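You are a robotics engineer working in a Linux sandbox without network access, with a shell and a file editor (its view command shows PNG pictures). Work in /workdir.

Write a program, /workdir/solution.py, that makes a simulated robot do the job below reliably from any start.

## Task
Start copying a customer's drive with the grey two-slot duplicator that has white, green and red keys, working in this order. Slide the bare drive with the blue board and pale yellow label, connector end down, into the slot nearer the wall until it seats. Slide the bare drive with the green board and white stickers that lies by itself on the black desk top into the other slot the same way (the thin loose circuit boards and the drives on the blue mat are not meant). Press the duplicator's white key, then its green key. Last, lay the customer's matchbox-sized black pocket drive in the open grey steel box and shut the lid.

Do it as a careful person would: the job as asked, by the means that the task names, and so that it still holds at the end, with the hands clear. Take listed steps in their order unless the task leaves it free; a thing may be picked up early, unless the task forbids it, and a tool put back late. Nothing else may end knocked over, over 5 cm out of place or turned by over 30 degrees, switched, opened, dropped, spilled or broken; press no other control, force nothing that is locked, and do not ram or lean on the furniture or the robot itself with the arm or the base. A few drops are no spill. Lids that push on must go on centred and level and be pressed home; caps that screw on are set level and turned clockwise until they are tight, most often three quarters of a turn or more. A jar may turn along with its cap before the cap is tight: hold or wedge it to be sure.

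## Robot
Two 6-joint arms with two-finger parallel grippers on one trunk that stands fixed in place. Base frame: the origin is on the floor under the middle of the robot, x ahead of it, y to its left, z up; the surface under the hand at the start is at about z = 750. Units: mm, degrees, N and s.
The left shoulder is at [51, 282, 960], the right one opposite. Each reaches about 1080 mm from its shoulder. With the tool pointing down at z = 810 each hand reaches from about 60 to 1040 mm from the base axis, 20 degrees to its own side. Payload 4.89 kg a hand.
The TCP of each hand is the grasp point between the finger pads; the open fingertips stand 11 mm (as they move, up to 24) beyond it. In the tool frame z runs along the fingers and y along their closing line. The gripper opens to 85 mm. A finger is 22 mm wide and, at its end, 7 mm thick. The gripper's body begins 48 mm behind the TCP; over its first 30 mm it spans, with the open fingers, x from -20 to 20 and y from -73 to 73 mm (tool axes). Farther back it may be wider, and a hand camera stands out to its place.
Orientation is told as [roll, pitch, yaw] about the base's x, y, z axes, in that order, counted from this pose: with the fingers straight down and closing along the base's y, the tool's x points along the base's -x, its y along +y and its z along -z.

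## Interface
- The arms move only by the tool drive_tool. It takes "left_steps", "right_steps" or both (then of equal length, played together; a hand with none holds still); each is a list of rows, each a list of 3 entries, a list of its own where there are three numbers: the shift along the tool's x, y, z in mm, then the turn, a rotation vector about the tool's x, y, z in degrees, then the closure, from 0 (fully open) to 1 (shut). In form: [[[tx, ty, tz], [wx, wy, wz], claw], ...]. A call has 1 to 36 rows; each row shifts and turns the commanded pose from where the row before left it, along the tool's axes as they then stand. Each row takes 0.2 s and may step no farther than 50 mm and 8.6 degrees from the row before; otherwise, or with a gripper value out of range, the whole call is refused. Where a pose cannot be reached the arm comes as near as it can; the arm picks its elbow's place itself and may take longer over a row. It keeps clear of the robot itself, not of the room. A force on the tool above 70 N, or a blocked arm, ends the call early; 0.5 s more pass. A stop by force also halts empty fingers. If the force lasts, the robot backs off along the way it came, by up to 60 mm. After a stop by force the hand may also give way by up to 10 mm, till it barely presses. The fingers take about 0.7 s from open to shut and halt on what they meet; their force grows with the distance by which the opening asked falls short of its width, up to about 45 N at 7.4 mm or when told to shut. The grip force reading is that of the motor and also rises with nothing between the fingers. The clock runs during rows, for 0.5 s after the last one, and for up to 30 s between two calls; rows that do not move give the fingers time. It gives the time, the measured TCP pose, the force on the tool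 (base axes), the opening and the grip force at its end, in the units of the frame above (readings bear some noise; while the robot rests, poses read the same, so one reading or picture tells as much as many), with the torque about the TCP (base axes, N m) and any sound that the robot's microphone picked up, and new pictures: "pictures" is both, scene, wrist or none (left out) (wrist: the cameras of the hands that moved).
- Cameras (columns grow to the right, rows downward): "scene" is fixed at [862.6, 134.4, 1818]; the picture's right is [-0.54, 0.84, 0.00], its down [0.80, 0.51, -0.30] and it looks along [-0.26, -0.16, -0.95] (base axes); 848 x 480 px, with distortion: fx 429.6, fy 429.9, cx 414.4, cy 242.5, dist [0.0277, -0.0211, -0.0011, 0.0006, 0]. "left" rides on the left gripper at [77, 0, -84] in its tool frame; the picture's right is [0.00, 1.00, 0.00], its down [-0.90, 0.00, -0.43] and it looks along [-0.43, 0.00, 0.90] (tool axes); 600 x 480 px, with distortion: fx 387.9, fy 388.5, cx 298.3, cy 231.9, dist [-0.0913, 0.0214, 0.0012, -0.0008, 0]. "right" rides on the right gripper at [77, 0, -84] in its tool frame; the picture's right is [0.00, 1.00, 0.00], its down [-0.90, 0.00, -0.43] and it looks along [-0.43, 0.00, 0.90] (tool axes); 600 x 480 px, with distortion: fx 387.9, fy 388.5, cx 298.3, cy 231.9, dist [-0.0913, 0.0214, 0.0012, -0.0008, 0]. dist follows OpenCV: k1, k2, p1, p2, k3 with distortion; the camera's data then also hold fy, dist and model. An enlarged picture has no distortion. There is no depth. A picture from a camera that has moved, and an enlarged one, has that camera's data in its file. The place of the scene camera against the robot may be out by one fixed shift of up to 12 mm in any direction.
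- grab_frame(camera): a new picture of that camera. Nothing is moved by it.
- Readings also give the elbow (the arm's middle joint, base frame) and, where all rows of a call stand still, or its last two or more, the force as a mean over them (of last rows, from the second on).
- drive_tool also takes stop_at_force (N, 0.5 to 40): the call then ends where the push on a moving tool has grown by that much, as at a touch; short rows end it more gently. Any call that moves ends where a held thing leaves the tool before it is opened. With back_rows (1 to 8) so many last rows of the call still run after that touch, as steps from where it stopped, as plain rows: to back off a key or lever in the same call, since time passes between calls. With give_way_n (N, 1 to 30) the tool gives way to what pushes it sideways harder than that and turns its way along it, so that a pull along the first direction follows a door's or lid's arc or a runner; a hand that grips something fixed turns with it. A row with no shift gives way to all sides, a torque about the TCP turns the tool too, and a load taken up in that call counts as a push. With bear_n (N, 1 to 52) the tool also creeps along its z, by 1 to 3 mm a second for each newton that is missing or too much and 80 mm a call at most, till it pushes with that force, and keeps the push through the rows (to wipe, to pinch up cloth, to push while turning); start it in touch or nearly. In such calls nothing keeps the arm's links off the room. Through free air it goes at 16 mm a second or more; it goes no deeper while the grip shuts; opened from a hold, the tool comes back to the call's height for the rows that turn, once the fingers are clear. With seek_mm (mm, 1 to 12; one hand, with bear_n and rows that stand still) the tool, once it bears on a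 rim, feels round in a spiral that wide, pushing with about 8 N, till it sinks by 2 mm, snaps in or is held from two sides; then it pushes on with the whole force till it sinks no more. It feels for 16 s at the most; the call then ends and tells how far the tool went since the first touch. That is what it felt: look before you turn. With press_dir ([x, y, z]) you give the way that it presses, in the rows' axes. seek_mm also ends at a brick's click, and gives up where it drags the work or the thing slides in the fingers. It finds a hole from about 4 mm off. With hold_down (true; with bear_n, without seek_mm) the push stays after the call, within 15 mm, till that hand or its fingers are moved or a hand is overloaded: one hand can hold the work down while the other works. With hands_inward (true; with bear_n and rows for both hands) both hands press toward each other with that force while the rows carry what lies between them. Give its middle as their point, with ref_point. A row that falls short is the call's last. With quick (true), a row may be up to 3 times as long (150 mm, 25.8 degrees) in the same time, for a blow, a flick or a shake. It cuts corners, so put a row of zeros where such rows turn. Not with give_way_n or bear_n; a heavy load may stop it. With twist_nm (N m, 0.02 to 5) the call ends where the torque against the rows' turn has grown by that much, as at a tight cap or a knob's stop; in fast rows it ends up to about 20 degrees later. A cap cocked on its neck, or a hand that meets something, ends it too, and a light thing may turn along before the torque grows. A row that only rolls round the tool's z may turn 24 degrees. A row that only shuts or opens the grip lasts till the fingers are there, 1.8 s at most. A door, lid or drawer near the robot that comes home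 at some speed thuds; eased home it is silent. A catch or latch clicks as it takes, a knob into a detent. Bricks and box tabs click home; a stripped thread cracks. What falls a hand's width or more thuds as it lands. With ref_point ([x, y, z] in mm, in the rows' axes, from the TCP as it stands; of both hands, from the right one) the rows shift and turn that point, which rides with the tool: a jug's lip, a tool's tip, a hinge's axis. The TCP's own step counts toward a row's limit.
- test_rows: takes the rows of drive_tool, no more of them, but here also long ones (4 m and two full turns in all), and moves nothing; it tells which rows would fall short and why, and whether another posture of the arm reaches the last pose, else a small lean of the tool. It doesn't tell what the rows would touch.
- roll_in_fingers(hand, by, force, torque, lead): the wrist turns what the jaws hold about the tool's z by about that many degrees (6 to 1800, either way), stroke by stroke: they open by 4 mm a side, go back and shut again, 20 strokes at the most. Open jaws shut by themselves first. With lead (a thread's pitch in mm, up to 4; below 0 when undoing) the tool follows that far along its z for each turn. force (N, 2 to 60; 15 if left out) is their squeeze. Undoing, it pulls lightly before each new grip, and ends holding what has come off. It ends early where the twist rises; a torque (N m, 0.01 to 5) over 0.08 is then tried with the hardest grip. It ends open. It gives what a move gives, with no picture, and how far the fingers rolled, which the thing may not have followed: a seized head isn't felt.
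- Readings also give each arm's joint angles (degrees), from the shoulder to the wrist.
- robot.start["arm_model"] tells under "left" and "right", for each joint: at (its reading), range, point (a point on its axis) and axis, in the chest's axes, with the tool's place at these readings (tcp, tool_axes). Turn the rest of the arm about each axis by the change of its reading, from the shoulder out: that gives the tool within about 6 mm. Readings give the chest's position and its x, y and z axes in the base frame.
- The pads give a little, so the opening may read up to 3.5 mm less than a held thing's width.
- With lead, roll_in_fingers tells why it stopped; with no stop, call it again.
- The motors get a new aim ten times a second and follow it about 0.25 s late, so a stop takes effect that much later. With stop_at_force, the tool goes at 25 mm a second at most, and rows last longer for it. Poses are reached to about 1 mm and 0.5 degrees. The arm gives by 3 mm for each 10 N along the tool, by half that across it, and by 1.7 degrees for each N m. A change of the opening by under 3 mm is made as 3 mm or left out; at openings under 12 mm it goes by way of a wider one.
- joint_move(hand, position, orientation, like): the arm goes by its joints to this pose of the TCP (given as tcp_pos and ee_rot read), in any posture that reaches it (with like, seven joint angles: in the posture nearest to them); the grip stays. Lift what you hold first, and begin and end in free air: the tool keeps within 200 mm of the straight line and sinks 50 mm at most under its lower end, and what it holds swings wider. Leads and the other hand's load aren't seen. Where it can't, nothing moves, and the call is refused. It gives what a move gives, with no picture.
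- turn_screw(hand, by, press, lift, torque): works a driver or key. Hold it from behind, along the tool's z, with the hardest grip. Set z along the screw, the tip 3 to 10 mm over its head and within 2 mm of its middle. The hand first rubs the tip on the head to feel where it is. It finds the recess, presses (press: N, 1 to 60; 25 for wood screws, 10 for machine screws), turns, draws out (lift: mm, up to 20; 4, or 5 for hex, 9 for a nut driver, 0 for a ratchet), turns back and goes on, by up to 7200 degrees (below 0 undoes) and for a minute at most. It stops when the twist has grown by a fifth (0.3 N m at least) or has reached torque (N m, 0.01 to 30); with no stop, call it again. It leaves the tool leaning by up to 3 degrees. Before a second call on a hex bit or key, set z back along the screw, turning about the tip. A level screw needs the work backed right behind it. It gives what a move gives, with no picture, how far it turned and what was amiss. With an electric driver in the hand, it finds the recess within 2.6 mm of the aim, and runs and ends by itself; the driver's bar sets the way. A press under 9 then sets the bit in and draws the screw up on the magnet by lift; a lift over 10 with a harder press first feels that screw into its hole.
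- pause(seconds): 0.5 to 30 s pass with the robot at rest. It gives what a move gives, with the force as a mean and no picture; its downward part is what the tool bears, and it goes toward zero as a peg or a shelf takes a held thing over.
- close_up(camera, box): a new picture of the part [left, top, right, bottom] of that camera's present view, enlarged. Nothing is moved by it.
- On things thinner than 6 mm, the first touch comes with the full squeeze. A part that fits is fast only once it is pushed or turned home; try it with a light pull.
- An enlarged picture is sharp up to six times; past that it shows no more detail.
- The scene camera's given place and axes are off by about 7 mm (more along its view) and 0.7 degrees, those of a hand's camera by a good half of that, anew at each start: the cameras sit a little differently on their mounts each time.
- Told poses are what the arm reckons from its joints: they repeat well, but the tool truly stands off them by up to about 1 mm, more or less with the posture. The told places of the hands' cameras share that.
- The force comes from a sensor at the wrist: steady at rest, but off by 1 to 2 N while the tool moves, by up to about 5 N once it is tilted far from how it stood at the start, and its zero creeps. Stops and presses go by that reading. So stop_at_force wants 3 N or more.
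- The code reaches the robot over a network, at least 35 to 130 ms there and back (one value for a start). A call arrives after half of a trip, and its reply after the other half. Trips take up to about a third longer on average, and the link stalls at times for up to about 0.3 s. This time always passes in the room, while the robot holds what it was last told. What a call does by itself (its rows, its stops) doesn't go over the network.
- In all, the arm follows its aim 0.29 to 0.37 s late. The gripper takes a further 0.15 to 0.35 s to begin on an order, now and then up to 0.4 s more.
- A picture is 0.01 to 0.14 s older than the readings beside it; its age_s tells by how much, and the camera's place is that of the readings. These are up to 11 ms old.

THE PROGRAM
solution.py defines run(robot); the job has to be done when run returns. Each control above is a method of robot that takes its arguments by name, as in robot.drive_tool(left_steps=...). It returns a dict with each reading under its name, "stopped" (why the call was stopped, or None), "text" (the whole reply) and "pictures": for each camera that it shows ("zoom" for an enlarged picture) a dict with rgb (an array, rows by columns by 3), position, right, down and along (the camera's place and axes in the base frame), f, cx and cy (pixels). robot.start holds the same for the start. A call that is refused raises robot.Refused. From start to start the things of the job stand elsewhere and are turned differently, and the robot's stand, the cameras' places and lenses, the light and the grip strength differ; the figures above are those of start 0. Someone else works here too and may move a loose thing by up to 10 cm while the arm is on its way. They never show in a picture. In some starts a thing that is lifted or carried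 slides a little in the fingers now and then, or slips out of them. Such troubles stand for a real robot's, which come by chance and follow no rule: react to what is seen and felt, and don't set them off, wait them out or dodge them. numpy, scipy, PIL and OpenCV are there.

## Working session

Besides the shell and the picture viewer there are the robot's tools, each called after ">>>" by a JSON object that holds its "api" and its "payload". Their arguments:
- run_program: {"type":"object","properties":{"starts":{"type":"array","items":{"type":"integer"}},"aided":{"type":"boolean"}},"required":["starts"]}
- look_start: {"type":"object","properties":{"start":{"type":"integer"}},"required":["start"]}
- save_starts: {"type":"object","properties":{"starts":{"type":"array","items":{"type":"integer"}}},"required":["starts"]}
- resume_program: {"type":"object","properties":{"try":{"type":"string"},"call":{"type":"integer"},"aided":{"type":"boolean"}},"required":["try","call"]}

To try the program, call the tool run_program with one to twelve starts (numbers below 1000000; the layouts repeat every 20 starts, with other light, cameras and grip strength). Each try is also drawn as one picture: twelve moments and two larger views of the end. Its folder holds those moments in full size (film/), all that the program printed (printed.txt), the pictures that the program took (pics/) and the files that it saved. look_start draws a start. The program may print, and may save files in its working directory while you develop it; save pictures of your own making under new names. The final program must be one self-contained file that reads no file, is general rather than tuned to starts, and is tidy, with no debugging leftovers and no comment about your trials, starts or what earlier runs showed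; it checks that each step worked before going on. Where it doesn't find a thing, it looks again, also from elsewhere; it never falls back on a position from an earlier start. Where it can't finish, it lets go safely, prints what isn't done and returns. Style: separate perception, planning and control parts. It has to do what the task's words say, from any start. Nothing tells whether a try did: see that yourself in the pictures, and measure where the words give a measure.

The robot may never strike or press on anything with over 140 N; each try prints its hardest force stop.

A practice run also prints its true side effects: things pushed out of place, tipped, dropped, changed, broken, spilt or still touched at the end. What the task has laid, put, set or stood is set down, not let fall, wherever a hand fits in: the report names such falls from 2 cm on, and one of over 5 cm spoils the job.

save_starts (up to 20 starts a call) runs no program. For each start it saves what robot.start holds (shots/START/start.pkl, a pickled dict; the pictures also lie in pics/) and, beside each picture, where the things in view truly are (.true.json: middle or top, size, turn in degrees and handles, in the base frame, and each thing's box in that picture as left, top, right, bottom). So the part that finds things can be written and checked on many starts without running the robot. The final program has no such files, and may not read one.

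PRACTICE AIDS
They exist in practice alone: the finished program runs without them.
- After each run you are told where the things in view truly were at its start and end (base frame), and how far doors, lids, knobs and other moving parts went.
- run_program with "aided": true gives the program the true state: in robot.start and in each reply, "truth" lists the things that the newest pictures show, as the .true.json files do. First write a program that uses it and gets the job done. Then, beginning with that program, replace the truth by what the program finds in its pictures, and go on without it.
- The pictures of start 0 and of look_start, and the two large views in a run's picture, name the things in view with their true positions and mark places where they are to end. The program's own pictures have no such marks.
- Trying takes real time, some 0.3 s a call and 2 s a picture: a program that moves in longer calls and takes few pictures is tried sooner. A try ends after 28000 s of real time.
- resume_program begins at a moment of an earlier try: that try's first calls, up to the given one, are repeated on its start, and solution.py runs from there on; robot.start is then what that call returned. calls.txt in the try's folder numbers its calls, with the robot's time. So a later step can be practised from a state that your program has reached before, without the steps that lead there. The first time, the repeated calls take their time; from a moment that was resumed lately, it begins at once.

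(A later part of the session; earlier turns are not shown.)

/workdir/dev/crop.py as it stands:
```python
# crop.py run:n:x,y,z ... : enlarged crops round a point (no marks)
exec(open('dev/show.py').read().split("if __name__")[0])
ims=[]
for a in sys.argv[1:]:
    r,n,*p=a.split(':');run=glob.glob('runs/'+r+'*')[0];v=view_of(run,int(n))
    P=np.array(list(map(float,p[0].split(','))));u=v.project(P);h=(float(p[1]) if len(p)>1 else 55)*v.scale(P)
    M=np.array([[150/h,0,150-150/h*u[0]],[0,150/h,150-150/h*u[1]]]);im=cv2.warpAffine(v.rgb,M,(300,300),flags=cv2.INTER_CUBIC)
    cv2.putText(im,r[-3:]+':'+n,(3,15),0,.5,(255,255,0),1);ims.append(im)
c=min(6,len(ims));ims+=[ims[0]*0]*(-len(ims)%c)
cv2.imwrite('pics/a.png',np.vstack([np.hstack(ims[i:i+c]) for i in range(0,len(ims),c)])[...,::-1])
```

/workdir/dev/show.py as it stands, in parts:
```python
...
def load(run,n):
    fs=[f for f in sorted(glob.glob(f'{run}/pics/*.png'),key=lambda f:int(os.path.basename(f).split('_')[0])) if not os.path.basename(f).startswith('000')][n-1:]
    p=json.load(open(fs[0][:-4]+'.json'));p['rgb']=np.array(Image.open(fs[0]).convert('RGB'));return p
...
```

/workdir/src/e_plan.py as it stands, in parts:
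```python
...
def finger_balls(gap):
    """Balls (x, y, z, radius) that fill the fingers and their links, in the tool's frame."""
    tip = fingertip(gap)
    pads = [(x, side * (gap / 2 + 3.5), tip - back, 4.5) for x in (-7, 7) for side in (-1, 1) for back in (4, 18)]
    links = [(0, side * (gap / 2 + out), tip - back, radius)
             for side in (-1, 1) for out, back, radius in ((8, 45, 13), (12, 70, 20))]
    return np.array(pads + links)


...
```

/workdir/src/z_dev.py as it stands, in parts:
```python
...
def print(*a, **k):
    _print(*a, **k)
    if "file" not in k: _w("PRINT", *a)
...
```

View /workdir/runs/030_start216/film/09_204s.png

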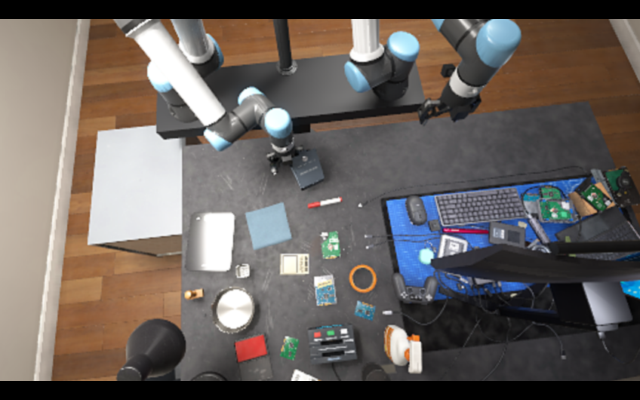

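```bash
cd /workdir; python - <<'EOF'
p='src/e_plan.py';s=open(p).read()
s=s.replace('''    return np.array(pads + links)
''','''    knuckles = [np.linspace((0, side * (gap / 2 + 18), tip - 51, 14), (0, side * (49 + gap / 14), -63 - gap / 3.5, 14), 3)
                for side in (-1, 1)]
    return np.vstack([pads, links, *knuckles])
''')
open(p,'w').write(s)
EOF
for s in 217 221; do echo == $s; n=$(grep -n DROP runs/030_start$s/log.txt | sed -n 2p | cut -d: -f1); [ $s = 221 ] && n=$(grep -n DROP runs/030_start$s/log.txt | sed -n 4p | cut -d: -f1); tail -n +$n runs/030_start$s/log.txt | grep -v "steel box OK\|lid_angle\|holds_p\|open_to\|<rise\|look_at_box" | cut -c1-200 | head -75; done
```

```text
== 217
DROP pocket drive stow_pocket_drive 9 of 24
#72 t154 r move<set_out<stow_pocket_drive n14 [589.    0.2 823.7] [-0.1  0.5  3.5] F [-0.4 -0.5  0.4] gap 19.6 0.0 
#73 t155 r give_up_load<move<set_out n4 [589.    0.3 823.7] [-0.1  0.5  3.5] F [-0.2 -0.5  0.4] gap 19.6 0.0 
#75 t159 r move<let_go<give_up_load n5 [588.8   0.3 868.8] [-0.1  0.5  3.5] F [-0.6  0.3 -0.1] gap 44.5 0.0 
PRINT Setback while trying to stow: the pocket drive slipped out of the fingers
#82 t170 r move<set_out<survey n8 [537.7 -23.7 999.7] [ 0.4  0.  -0.2] F [-1.1  0.   0. ] gap 44.5 0.1 
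    p19 pocket drive OK like 0.86 sup 0.82 shown 1.00 err [ 0.9  1.2 -0.1  0.  -0.  -0. ]
    p19 pocket drive OK like 0.85 sup 0.81 shown 1.00 err [ 2.7  1.  -3.   0.2 -2.3  0.2]
    p19 pocket drive OK like 0.86 sup 0.83 shown 1.00 err [ 0.9  1.2 -0.1  0.  -0.  -0. ]
    p19 pocket drive OK like 0.85 sup 0.81 shown 1.00 err [ 2.7  1.  -3.   0.3 -2.2  0.2]
    p19 pocket drive OK like 0.78 sup 0.46 shown 1.00 err [ 0.6  1.7  0.3  4.4 -1.2  7. ]
#85 test  row 3, 4, 5 (row 3: joint 6 at its end (1 is at the shoulder); short by 23.0 mm a
#87 t182 r move<set_out<take n24 [689.1 -38.1 872.6] [   0.1   -0.2 -177.9] F [-0.1  0.4  0.8] gap 44.5 0.0 
    p20 pocket drive NO like 0.50 sup 0.37 shown 1.00 err [ 1.6  1.5 -0.1 -0.   0.  -0.9]
    p20 pocket drive OK like 0.68 sup 0.62 shown 1.00 err [-1.5  1.4 -7.1  0.2 -0.6 -0.3]
#89 t185 r move<take<stow_pocket_drive n2 [654.9 -40.  803.4] [   0.1   -0.1 -178. ] F [-0.4 -0.2  0.1] gap 44.5 0.0 
    p21 pocket drive OK like 0.72 sup 0.58 shown 1.00 err [ 3.2  1.6 -0.3  0.  -0.   0.2]
    p21 pocket drive OK like 0.71 sup 0.60 shown 1.00 err [-1.8  1.3 -5.   1.3 -4.6 -0.4]
     pocket drive Grip(tilt=0, roll=180, from_back=False)
#91 t188 r feel<touch_down<grip n6 [644.3 -39.3 780.4] [   0.1   -0.1 -178. ] F [-0.7 -0.2  0.4] gap 44.5 0.0 
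#92 t191 r feel<touch_down<grip n18 [643.9 -39.2 771.4] [  -0.3    0.2 -177.9] F [-0.2  0.   1.5] gap 44.5 0.3 STOP in row 12 (right hand): the force on the tool change
#93 t192 r move<grip<_grip n1 [644.2 -39.2 776. ] [   0.4    0.3 -178. ] F [-0.2 -0.1  0.5] gap 44.5 0.1 
#94 t192 r move<grip<_grip n1 [644.1 -39.  773.7] [   0.1   -0.1 -177.4] F [-0.7 -0.5  0.2] gap 44.5 0.1 
#95 t195 r grip<_grip<take n5 [644.1 -39.  773.8] [   0.1   -0.1 -177.4] F [-0.7 -0.3  0.5] gap 29.6 35.4 
#96 t196 r move<take<stow_pocket_drive n3 [643.7 -39.1 785.8] [   0.1   -0.1 -177.4] F [-0.2  0.4  0. ] gap 29.6 35.6 
#97 test  row 8, 9 (row 8: joint 6 at its end (1 is at the shoulder); short by 50.0 mm and 
#98 test  row 6, 7, 8, 9, 10, 11, 12, 13, 14 (row 6: joint 6 at its end (1 is at the should
#99 test  row 6, 7, 8, 9, 10 (row 6: joint 6 at its end (1 is at the shoulder); short by 13
#100 test  row 6, 7, 8, 9, 10, 11, 13, 14, 15 (row 6: joint 6 at its end (1 is at the should
#101 test  row 4, 5, 6, 7, 8, 9 (row 4: joint 6 at its end (1 is at the shoulder); short by 
#102 test  row 6, 7, 8, 9 (row 6: joint 6 at its end (1 is at the shoulder); short by 3.0 mm
#103 test  row 3, 4, 5, 6, 7, 8, 9, 10 (row 3: joint 6 at its end (1 is at the shoulder); sh
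#104 test  row 6, 7, 8, 9 (row 6: joint 6 at its end (1 is at the shoulder); short by 3.0 mm
#105 test  row 3, 4, 5, 6, 7, 8, 9 (row 3: joint 6 at its end (1 is at the shoulder); short 
#106 test  row 6, 7, 8 (row 6: joint 6 at its end (1 is at the shoulder); short by 3.0 mm an
#107 test  row 3, 4, 5, 6, 7, 8, 9, 10 (row 3: joint 6 at its end (1 is at the shoulder); sh
#108 test  row 6, 7, 8 (row 6: joint 6 at its end (1 is at the shoulder); short by 3.0 mm an
#109 test  row 2, 3, 4, 5, 6 (row 2: joint 6 at its end (1 is at the shoulder); short by 19.
#110 test  row 6, 7 (row 6: joint 6 at its end (1 is at the shoulder); short by 3.0 mm and 2
#111 test  row 2, 3, 4, 5, 6, 7, 8, 9 (row 2: joint 6 at its end (1 is at the shoulder); sho
#112 test  row 6, 7 (row 6: joint 6 at its end (1 is at the shoulder); short by 3.0 mm and 2
#113 test  row 2, 3, 4, 5, 6, 7, 8, 9, 10 (row 2: joint 6 at its end (1 is at the shoulder);
#114 test  row 6, 7 (row 6: joint 6 at its end (1 is at the shoulder); short by 3.0 mm and 2
#115 test  row 2, 3, 4, 5, 6, 7 (row 2: joint 6 at its end (1 is at the shoulder); short by 
#116 test  row 6, 7 (row 6: joint 6 at its end (1 is at the shoulder); short by 3.0 mm and 2
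#117 test  row 2, 3, 4, 5, 6, 7, 8, 9 (row 2: joint 6 at its end (1 is at the shoulder); sho
#118 test  row 6, 7 (row 6: joint 6 at its end (1 is at the shoulder); short by 3.0 mm and 2
#119 test  row 2, 3, 4, 5, 6, 7, 8, 9, 10 (row 2: joint 6 at its end (1 is at the shoulder);
#120 test  row 6, 7 (row 6: joint 6 at its end (1 is at the shoulder); short by 3.0 mm and 2
#121 test  row 2, 3, 4, 5, 6, 7, 8, 9 (row 2: joint 6 at its end (1 is at the shoulder); sho
#122 test  row 6, 7 (row 6: joint 6 at its end (1 is at the shoulder); short by 3.0 mm and 2
#123 test  row 2, 3, 4, 5, 6, 7, 8, 9, 10 (row 2: joint 6 at its end (1 is at the shoulder);
#124 test  row 6, 7 (row 6: joint 6 at its end (1 is at the shoulder); short by 3.0 mm and 2
PRINT Setback while trying to stow: the right hand has no way to its goal
#125 t200 r move<put_back<free_hands n4 [644.6 -39.5 788.9] [   0.1   -0.1 -177.4] F [-0.8 -0.1  0.7] gap 29.6 35.3 
#126 t203 r feel<put_back<free_hands n12 [643.9 -38.7 774.1] [   0.1   -0.1 -177.4] F [0.1 0.2 1.4] gap 29.6 35.1 STOP in row 12 (right hand): the force on the tool change
#128 t206 r move<let_go<put_back n5 [643.6 -38.6 818.6] [   0.1   -0.1 -177.4] F [-0.6  0.3  0. ] gap 44.5 0.0 
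#131 test  row 1 (row 1: joint 6 at its end (1 is at the shoulder); short by 151.0 mm and 29
#137 t227 r move<set_out<survey n18 [561.6 -39.6 999.9] [-0.2  0.2 -0.2] F [-0.5  0.4  0.3] gap 44.5 0.0 
    p23 pocket drive OK like 0.86 sup 0.85 shown 1.00 err [ 1.7  1.5 -0.1  0.  -0.  -0.1]
    p23 pocket drive OK like 0.85 sup 0.87 shown 1.00 err [ 2.9  1.4 -2.5 -0.3 -2.1 -0.1]
    p23 pocket drive OK like 0.86 sup 0.85 shown 1.00 err [ 1.7  1.5 -0.1  0.  -0.  -0.1]
    p23 pocket drive OK like 0.85 sup 0.86 shown 1.00 err [ 3.   1.4 -2.7 -0.1 -2.2 -0.1]
    p23 pocket drive OK like 0.86 sup 0.85 shown 1.00 err [ 1.6  1.5 -0.   0.  -0.   0.1]
    p23 pocket drive OK like 0.85 sup 0.84 shown 1.00 err [ 2.5  1.4 -1.7  1.6 -1.6  0.5]
#140 test  row 3, 4, 5 (row 3: joint 6 at its end (1 is at the shoulder); short by 19.0 mm a
#142 t239 r move<set_out<take n24 [689.  -34.  872.7] [  -0.2    0.  -176.7] F [-0.3  0.3  1.2] gap 44.5 0.0 
    p24 pocket drive NO like 0.68 sup 0.34 shown 1.00 err [ 4.   1.5 -0.5  0.  -0.  -1.1]
    p24 pocket drive OK like 0.70 sup 0.60 shown 1.00 err [-1.2  1.3 -8.3  0.8 -0.2 -0.3]
#144 t241 r move<take<stow_pocket_drive n2 [653.8 -36.3 804.3] [  -0.3    0.1 -177.2] F [-0.3  0.1  0.3] gap 44.5 0.2 
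    p25 pocket drive NO like 0.04 sup 0.09 shown 1.00 err [ 53.  -68.5   0.    0.    0.   -6.9]
    p25 pocket drive NO like 0.02 sup 0.08 shown 1.00 err [ 54.5 -68.7  -0.    0.1   0.2  -7. ]
PRINT Setback while trying to stow: the pocket drive is not to be seen where it was
#148 test  row 1 (row 1: joint 6 at its end (1 is at the shoulder); short by 159.0 mm and 29
#154 t263 r move<set_out<survey n18 [ 556.3  -37.9 1000.3] [-0.1  0.1  0. ] F [-1.   0.3 -0.2] gap 44.5 0.1 
== 221
DROP pocket drive stow_pocket_drive 4 of 8
#115 t229 r move<set_out<stow_pocket_drive n9 [ 380.5 -107.9  822.3] [ 0.1  0.  -0.9] F [-0.1  0.   0.1] gap 19.5 0.1 
#116 t230 r give_up_load<move<set_out n4 [ 380.5 -107.9  822.3] [ 0.1  0.  -0.9] F [-0.3 -0.   0.2] gap 19.5 0.1 
#118 t234 r move<let_go<give_up_load n5 [ 380.5 -108.1  867.1] [ 0.2  0.  -0.9] F [ 0.  -0.1  0.2] gap 43.5 0.1 
PRINT Setback while trying to stow: the pocket drive slipped out of the fingers
#125 t245 r move<set_out<survey n8 [ 376.5 -135.3  999.4] [-0.1 11.8  0.1] F [-0.8  0.5  0. ] gap 43.5 0.1 
#128 t278 r move<set_out<survey n7 [ 324.1 -136.   883.1] [ -0.2 -18.    0.1] F [0.  0.1 0.2] gap 43.5 0.0 
#133 t310 r move<set_out<survey n11 [ 363.8 -203.7  883.1] [  0.  -18.1  60. ] F [-0.7  0.6  1. ] gap 43.5 0.0 
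    p28 pocket drive's back OK like 0.60 sup 0.55 shown 1.00 mid [449.6 -73.1 765.3] X [ 37.6 -43.3  -0. ] Z [43.3 37.6 -0. ] true ([409.0, -166.0, 765.0], -73.0, 90)
#139 t342 r move<set_out<survey n10 [ 412.7  -70.  1000. ] [-0.2  8.7  0.2] F [-0.5  0.1  0.1] gap 46.5 0.0 
#142 t374 r move<set_out<survey n3 [ 376.7 -135.1 1000.1] [ 0.1 11.8 -0.1] F [-0.3  0.4  0.3] gap 46.5 0.2 
#145 t402 r move<set_out<survey n7 [ 322.7 -135.2  883. ] [ -0.2 -17.6   0. ] F [-0.1  0.6  0.3] gap 46.5 0.1 
#150 t437 r move<set_out<survey n11 [ 363.6 -204.6  882.6] [  0.1 -18.1  59.8] F [-0.4  0.3  1.1] gap 46.5 0.1 
    p32 pocket drive's back OK like 0.60 sup 0.56 shown 1.00 mid [449.6 -72.8 765.3] X [ 37.6 -43.3  -0. ] Z [43.3 37.6 -0. ] true ([409.0, -166.0, 765.0], -73.0, 90)
    p32 pocket drive's back OK like 0.60 sup 0.56 shown 1.00 mid [449.7 -72.7 765.2] X [ 37.6 -43.2  -0. ] Z [43.2 37.6 -0. ] true ([409.0, -166.0, 765.0], -73.0, 90)
PRINT Setback while trying to stow: the right hand has no way to its goal
#159 t484 r move<set_out<survey n18 [ 413.4  -69.6 1000.2] [0.2 8.6 0.2] F [-0.7  0.4  0.5] gap 0.0 28.7 
#162 t516 r move<set_out<survey n3 [ 376.9 -135.  1000.2] [-0.1 11.8 -0.2] F [-0.6  0.2  0.2] gap 0.0 29.5 
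#165 t549 r move<set_out<survey n7 [ 322.8 -135.6  882.8] [ -0.1 -17.7  -0.1] F [-0.3  0.5  1.1] gap 0.0 28.5 
    p36 pocket drive's back OK like 0.60 sup 0.57 shown 1.00 mid [ 386.2 -174.3  765.5] X [-43.1 -37.7  -0. ] Z [ 37.7 -43.1  -0.1] true ([409.0, -166.0, 765.0], -73.0, 90)
    p36 pocket drive's back OK like 0.60 sup 0.57 shown 1.00 mid [ 386.2 -174.3  765.5] X [-43.2 -37.7  -0. ] Z [ 37.7 -43.2  -0.1] true ([409.0, -166.0, 765.0], -73.0, 90)
#171 t586 r move<set_out<survey n5 [ 366.9 -177.3 1000.5] [ 0.1 12.7  0.1] F [-0.8  0.   0.6] gap 45.6 0.0 
#174 t618 r move<set_out<survey n3 [ 377.2 -135.8  999.2] [-0.3 11.9  0. ] F [-0.6 -0.1  0. ] gap 45.6 0.1 
#177 t651 r move<set_out<survey n7 [ 323.6 -135.1  883.5] [  0.1 -17.9  -0.2] F [-0.3  0.5  0.7] gap 45.6 0.2 
#182 t678 r move<set_out<survey n11 [ 363.2 -204.   882.8] [ -0.2 -17.7  60.2] F [-0.5  0.6  1. ] gap 45.6 0.0 
    p40 pocket drive's back OK like 0.60 sup 0.58 shown 1.00 mid [450.  -73.4 765.3] X [ 37.6 -43.2  -0. ] Z [43.2 37.6 -0. ] true ([409.0, -166.0, 765.0], -73.0, 90)
PRINT Setback while trying to stow: the right hand has no way to its goal
#191 t725 r move<set_out<survey n18 [ 413.5  -70.2 1000. ] [-0.1  8.7 -0.1] F [-0.5  0.4  0.8] gap 0.0 28.1 
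#194 t757 r move<set_out<survey n3 [ 376.5 -135.7  999.7] [ 0.  11.9  0.3] F [-0.3  0.5  0.3] gap 0.0 28.3 
#197 t790 r move<set_out<survey n7 [ 323.9 -135.3  883.1] [  0.  -18.   -0.3] F [0.  0.7 0.8] gap 0.0 28.2 
    p44 pocket drive's back OK like 0.61 sup 0.53 shown 1.00 mid [ 386.6 -174.3  765.5] X [-43.2 -37.7  -0. ] Z [ 37.7 -43.2  -0.1] true ([409.0, -166.0, 765.0], -73.0, 90)
#203 t823 r move<set_out<survey n5 [ 366.9 -177.6 1000. ] [-0.1 12.6 -0.1] F [-0.8  0.5  0.7] gap 45.9 0.1 
#206 t856 r move<set_out<survey n3 [ 376.3 -135.3  999.9] [ 0.1 12.   0. ] F [-0.5  0.1  0.7] gap 45.9 0.0 
#209 t888 r move<set_out<survey n7 [ 324.4 -136.3  882.3] [ -0.1 -18.2   0.1] F [-0.2  0.3  1. ] gap 45.9 0.1 
#214 t922 r move<set_out<survey n11 [ 363.  -204.7  883.2] [  0.  -18.1  60.2] F [-0.4  0.3  1.3] gap 45.9 0.0 
    p48 pocket drive's back OK like 0.60 sup 0.58 shown 1.00 mid [449.3 -72.5 765.3] X [ 37.6 -43.2  -0. ] Z [43.2 37.6 -0. ] true ([409.0, -166.0, 765.0], -73.0, 90)
    p48 pocket drive's back OK like 0.60 sup 0.58 shown 1.00 mid [449.3 -72.4 765.2] X [ 37.7 -43.1  -0. ] Z [43.1 37.7 -0. ] true ([409.0, -166.0, 765.0], -73.0, 90)
PRINT Setback while trying to stow: the right hand has no way to its goal
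#223 t964 r move<set_out<survey n18 [ 412.7  -69.2 1000.2] [ 0.1  9.  -0.1] F [-0.9  0.3  0.6] gap 0.0 27.0 
#226 t996 r move<set_out<survey n3 [ 376.6 -135.4 1000.1] [ 0.2 11.6 -0.1] F [-0.9  0.6  0.6] gap 0.0 26.8 
#229 t1030 r move<set_out<survey n7 [ 323.2 -135.7  882.5] [ -0.2 -17.9   0.1] F [-0.5  0.5  1.1] gap 0.0 27.0 
    p52 pocket drive's back OK like 0.60 sup 0.55 shown 1.00 mid [ 386.6 -174.2  765.6] X [-43.3 -37.5  -0. ] Z [ 37.5 -43.3  -0.1] true ([409.0, -166.0, 765.0], -73.0, 90)
    p52 pocket drive's back OK like 0.60 sup 0.57 shown 1.00 mid [ 386.6 -174.2  765.6] X [-43.2 -37.6  -0. ] Z [ 37.6 -43.2  -0.1] true ([409.0, -166.0, 765.0], -73.0, 90)
#235 t1065 r move<set_out<survey n5 [ 367.1 -177.3 1000.2] [ 0.  12.7  0. ] F [-1.   0.2  1. ] gap 45.9 0.1 
#238 t1098 r move<set_out<survey n3 [ 377.  -136.  1000.1] [ 0.2 12.   0. ] F [-0.7  0.3  0.5] gap 45.9 0.0 
#241 t1131 r move<set_out<survey n7 [ 323.3 -136.   882.8] [ -0.1 -18.    0. ] F [-0.6  0.7  1.1] gap 45.9 0.0 
#246 t1166 r move<set_out<survey n11 [ 363.3 -204.3  882.4] [  0.2 -18.   60.2] F [-1.   0.9  1.9] gap 45.9 0.1 
#251 t1200 r move<set_out<survey n19 [363.7 -67.1 882.1] [  0.1 -18.2 -60.2] F [-0.5  0.6  0.8] gap 45.9 0.0 
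    p57 pocket drive's back OK like 0.61 sup 0.63 shown 0.85 mid [ 451.7 -119.6  765.2] X [43.4 37.5  0. ] Z [ 37.5 -43.4  -0. ] true ([409.0, -166.0, 765.0], -73.0, 90)
    p57 pocket drive's back OK like 0.61 sup 0.61 shown 0.85 mid [ 451.7 -119.6  765.2] X [43.5 37.3 -0. ] Z [ 37.3 -43.5  -0. ] true ([409.0, -166.0, 765.0], -73.0, 90)
#255 t1233 r move<set_out<drag_free n10 [ 451.6 -119.7  855.4] [-0.2  0.1  0. ] F [-1.3  0.2  1.2] gap 0.0 23.8 
#256 t1235 r feel<touch_down<drag n3 [ 451.9 -118.9  843.2] [-0.2  0.   0. ] F [-1.2  0.4  1.2] gap 0.0 24.3 
#257 t1242 r feel<touch_down<drag n36 [ 451.5 -118.5  807.8] [-0.2  0.   0. ] F [-1.1  0.5  2.5] gap 0.0 25.8 
#258 t1244 r feel<touch_down<drag n23 [ 451.5 -118.5  807.8] [-0.2  0.   0. ] F [-0.7  0.4  1.9] gap 0.0 25.7 STOP in row 4 (right hand): the force on the tool changed
#259 t1246 r drag<drag_free<stow_pocket_drive n6 [ 451.5 -118.5  807.8] [-0.2  0.   0. ] F [-1.4  0.2  4.9] gap 0.0 25.7 
#260 t1249 r drag<drag_free<stow_pocket_drive n14 [ 486.6 -139.8  799.6] [-0.1 -0.2  0.1] F [-2.7  0.2  0.9] gap 0.0 24.1 
#261 t1251 r move<drag<drag_free n3 [ 486.9 -139.7  829. ] [0.1 0.2 0.2] F [-1.2  0.4  0.6] gap 0.0 25.0 
PRINT Setback while trying to stow: the right hand has no way to its goal
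#268 t1262 r move<set_out<survey n8 [ 414.4 -123.3 1000.2] [0.4 9.  0.2] F [-1.4  0.3  0.9] gap 0.0 24.6 
#271 t1294 r move<set_out<survey n2 [ 376.5 -135.5  998.9] [-0.2 11.7  0. ] F [-1.2  0.3  0.9] gap 0.0 24.7 
#274 t1323 r move<set_out<survey n7 [ 322.9 -135.5  883.1] [  0.2 -18.2   0. ] F [-0.8  0.4  0.7] gap 0.0 24.1 
#279 t1358 r move<set_out<survey n11 [ 362.5 -204.9  883.2] [  0.1 -17.9  59.9] F [-0.7  0.9  1.8] gap 0.0 24.3 
    p62 pocket drive's back OK like 0.62 sup 0.55 shown 1.00 mid [ 325.2 -119.9  765.4] X [-35.5  44.9  -0. ] Z [44.9 35.5 -0.1] true ([409.0, -166.0, 765.0], -73.0, 90)
#285 t1395 r move<set_out<survey n10 [ 317.  -116.8 1000.2] [-0.2 15.1  0.2] F [-1.2  0.4  0.3] gap 46.5 0.0 
#288 t1427 r move<set_out<survey n3 [ 377.1 -135.7  999.3] [ 0.  12.  -0.2] F [-1.8  0.7  0.5] gap 46.5 0.0 
#291 t1456 r move<set_out<survey n7 [ 323.9 -135.9  882.9] [ -0.2 -18.1  -0.1] F [-0.9  0.6  1. ] gap 46.5 0.0 
#296 t1492 r move<set_out<survey n11 [ 362.9 -203.9  882.3] [  0.1 -18.   60. ] F [-0.8  1.   1.6] gap 46.5 0.0 
    p66 pocket drive's back OK like 0.63 sup 0.58 shown 1.00 mid [ 324.9 -119.5  765.4] X [-35.6  44.9  -0. ] Z [44.9 35.6 -0.1] true ([409.0, -166.0, 765.0], -73.0, 90)
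#300 t1523 r move<set_out<drag_free n10 [ 325.  -119.6  856.3] [0.1 0.1 0.4] F [-1.3  0.1  0.8] gap 0.0 21.1 
#301 t1525 r feel<touch_down<drag n3 [ 324.6 -119.8  842.8] [ 0.1  0.  -0.1] F [-1.5  0.1  1.4] gap 0.0 21.5 
#302 t1533 r feel<touch_down<drag n36 [ 325.1 -119.4  807.9] [ 0.1  0.  -0.1] F [-1.2  0.3  1.5] gap 0.0 25.7 STOP in row 36 (right hand): the force on the tool change
#303 t1535 r drag<drag_free<stow_pocket_drive n6 [ 325.1 -119.4  807.8] [ 0.1  0.  -0.1] F [-2.  -0.4  5.5] gap 0.0 26.4 
#304 t1538 r drag<drag_free<stow_pocket_drive n14 [ 364.2 -119.4  803.2] [-0.1 -0.2 -0.1] F [-1.4  0.5  0.9] gap 0.0 21.0 
#305 t1540 r move<drag<drag_free n3 [ 363.9 -119.8  833.1] [-0.1 -0.3 -0.1] F [-1.5  0.7  0.7] gap 0.0 20.8 
PRINT Setback while trying to stow: the right hand has no way to its goal
```

```bash
cd /workdir; n=$(grep -n DROP runs/030_start217/log.txt | sed -n 4p | cut -d: -f1); tail -n +$n runs/030_start217/log.txt | grep -v "steel box OK\|lid_angle\|holds_p\|open_to\|<rise\|look_at_box\|test" | cut -c1-200 | head -24; python - <<'EOF'
import pickle
for s in(217,221):
    print([(p,tuple(T['small pocket drive']['centre']),T['small pocket drive']['tilt']) for p,pl,c,po,T in pickle.load(open(f'/workdir/runs/030_start{s}/surveys.pkl','rb'))][4:16])
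EOF
python dev/crop.py $(for p in 25 26 27 28 29 34 57 58 70 71 72 73; do echo 030_start221:$p:409,-166,765; done) $(for p in 37 38 39 40 41 42 43 44 45 46 47 48; do echo 030_start217:$p:428,21,771; done)
```

```text
DROP pocket drive stow_pocket_drive 4 of 8
#194 t330 r move<set_out<stow_pocket_drive n9 [397.5 -24.2 824.5] [ 0.1 19.8 18. ] F [ 0.2  0.7 -0.3] gap 20.4 0.1 
#195 t331 r give_up_load<move<set_out n4 [397.5 -24.2 824.5] [ 0.1 19.8 18. ] F [ 0.1  0.8 -0.3] gap 20.4 0.1 
#197 t335 r move<let_go<give_up_load n5 [412.2 -19.4 866.9] [ 0.1 19.8 18. ] F [-0.4  0.1 -1.4] gap 44.5 0.0 
PRINT Setback while trying to stow: the pocket drive slipped out of the fingers
#204 t344 r move<set_out<survey n8 [384.9   1.6 999.8] [-0.1 11.  -0.3] F [ 0.4  0.1 -0.3] gap 44.5 0.0 
#207 t375 r move<set_out<survey n7 [334.5   1.6 882.8] [  0.3 -17.8  -0.1] F [-0.5 -0.6  0.4] gap 44.5 0.2 
#212 t410 r move<set_out<survey n11 [374.2 -68.5 882.4] [ -0.1 -17.8  60.1] F [ 0.1  0.9 -0.5] gap 44.5 0.1 
    p37 pocket drive's back OK like 0.63 sup 0.65 shown 0.90 mid [460.6 -17.7 765.4] X [ 42.6 -38.4   0. ] Z [38.4 42.6 -0.1] true ([428.0, 21.0, 771.0], -65.0, 60)
    p37 pocket drive's back OK like 0.63 sup 0.65 shown 0.90 mid [460.6 -17.7 765.4] X [ 42.6 -38.3  -0. ] Z [38.3 42.6 -0.1] true ([428.0, 21.0, 771.0], -65.0, 60)
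    p37 pocket drive's back OK like 0.61 sup 0.72 shown 1.00 mid [326.2 -30.9 765.4] X [-42.8  38.1  -0. ] Z [38.1 42.8 -0.1] true ([428.0, 21.0, 771.0], -65.0, 60)
    p37 pocket drive's back OK like 0.61 sup 0.72 shown 1.00 mid [326.2 -30.9 765.4] X [-42.8  38.1  -0. ] Z [38.1 42.8 -0.1] true ([428.0, 21.0, 771.0], -65.0, 60)
#218 t442 r move<set_out<survey n10 [317.3 -27.2 999.7] [ 0.2 14.8  0.1] F [-0.3  0.5 -0.7] gap 44.5 0.0 
#221 t471 r move<set_out<survey n3 [385.2   0.9 999. ] [-0.1 11.4  0.1] F [-0.6 -0.5 -0.3] gap 44.5 0.0 
#224 t504 r move<set_out<survey n7 [335.2   1.7 883.5] [ -0.2 -18.    0.1] F [-0.6 -0.4  0.8] gap 44.5 0.0 
    p40 pocket drive's back OK like 0.63 sup 0.66 shown 0.82 mid [429.4 -93.8 765.6] X [-38.  -42.9   0. ] Z [ 42.9 -38.   -0.1] true ([428.0, 21.0, 771.0], -65.0, 60)
    p40 pocket drive's back OK like 0.63 sup 0.66 shown 0.82 mid [429.5 -93.8 765.5] X [-37.8 -43.   -0. ] Z [ 43.  -37.8  -0.1] true ([428.0, 21.0, 771.0], -65.0, 60)
PRINT Setback while trying to stow: the right hand has no way to its goal
#233 t547 r move<set_out<survey n8 [ 398.1  -95.8 1000.4] [ 0.1 10.1  0. ] F [-0.5  1.  -0.4] gap 0.0 34.1 
#236 t579 r move<set_out<survey n4 [385.1   1.3 999.8] [ 0.  11.1  0. ] F [-0.8 -0.1 -0.1] gap 0.0 34.5 
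#239 t610 r move<set_out<survey n7 [334.1   0.6 882.2] [  0. -18.   0.] F [-0.6 -0.7  0.5] gap 0.0 34.1 
#244 t645 r move<set_out<survey n11 [373.9 -67.7 882.6] [  0.1 -18.   59.8] F [-0.6  0.5 -0.2] gap 0.0 34.2 
    p45 pocket drive's back OK like 0.64 sup 0.68 shown 1.00 mid [460.7 -17.7 765.6] X [ 42.7 -38.2   0. ] Z [38.2 42.7 -0.1] true ([428.0, 21.0, 771.0], -65.0, 60)
    p45 pocket drive's back OK like 0.64 sup 0.68 shown 1.00 mid [460.7 -17.7 765.6] X [ 42.7 -38.2   0. ] Z [38.2 42.7 -0.1] true ([428.0, 21.0, 771.0], -65.0, 60)
[(27, (577.0, 12.0, 755.0), 0), (31, (465.0, 57.0, 755.0), 0), (35, (428.0, 21.0, 771.0), 60), (36, (428.0, 21.0, 771.0), 60), (37, (428.0, 21.0, 771.0), 60), (38, (428.0, 21.0, 771.0), 60), (39, (428.0, 21.0, 771.0), 60), (40, (428.0, 21.0, 771.0), 60), (42, (428.0, 21.0, 771.0), 60), (43, (428.0, 21.0, 771.0), 60), (44, (428.0, 21.0, 771.0), 60), (45, (428.0, 21.0, 771.0), 60)]
[(26, (409.0, -166.0, 765.0), 90), (27, (409.0, -166.0, 765.0), 90), (28, (409.0, -166.0, 765.0), 90), (29, (409.0, -166.0, 765.0), 90), (30, (409.0, -166.0, 765.0), 90), (31, (409.0, -166.0, 765.0), 90), (32, (409.0, -166.0, 765.0), 90), (34, (409.0, -166.0, 765.0), 90), (35, (409.0, -166.0, 765.0), 90), (36, (409.0, -166.0, 765.0), 90), (37, (409.0, -166.0, 765.0), 90), (38, (409.0, -166.0, 765.0), 90)]
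```

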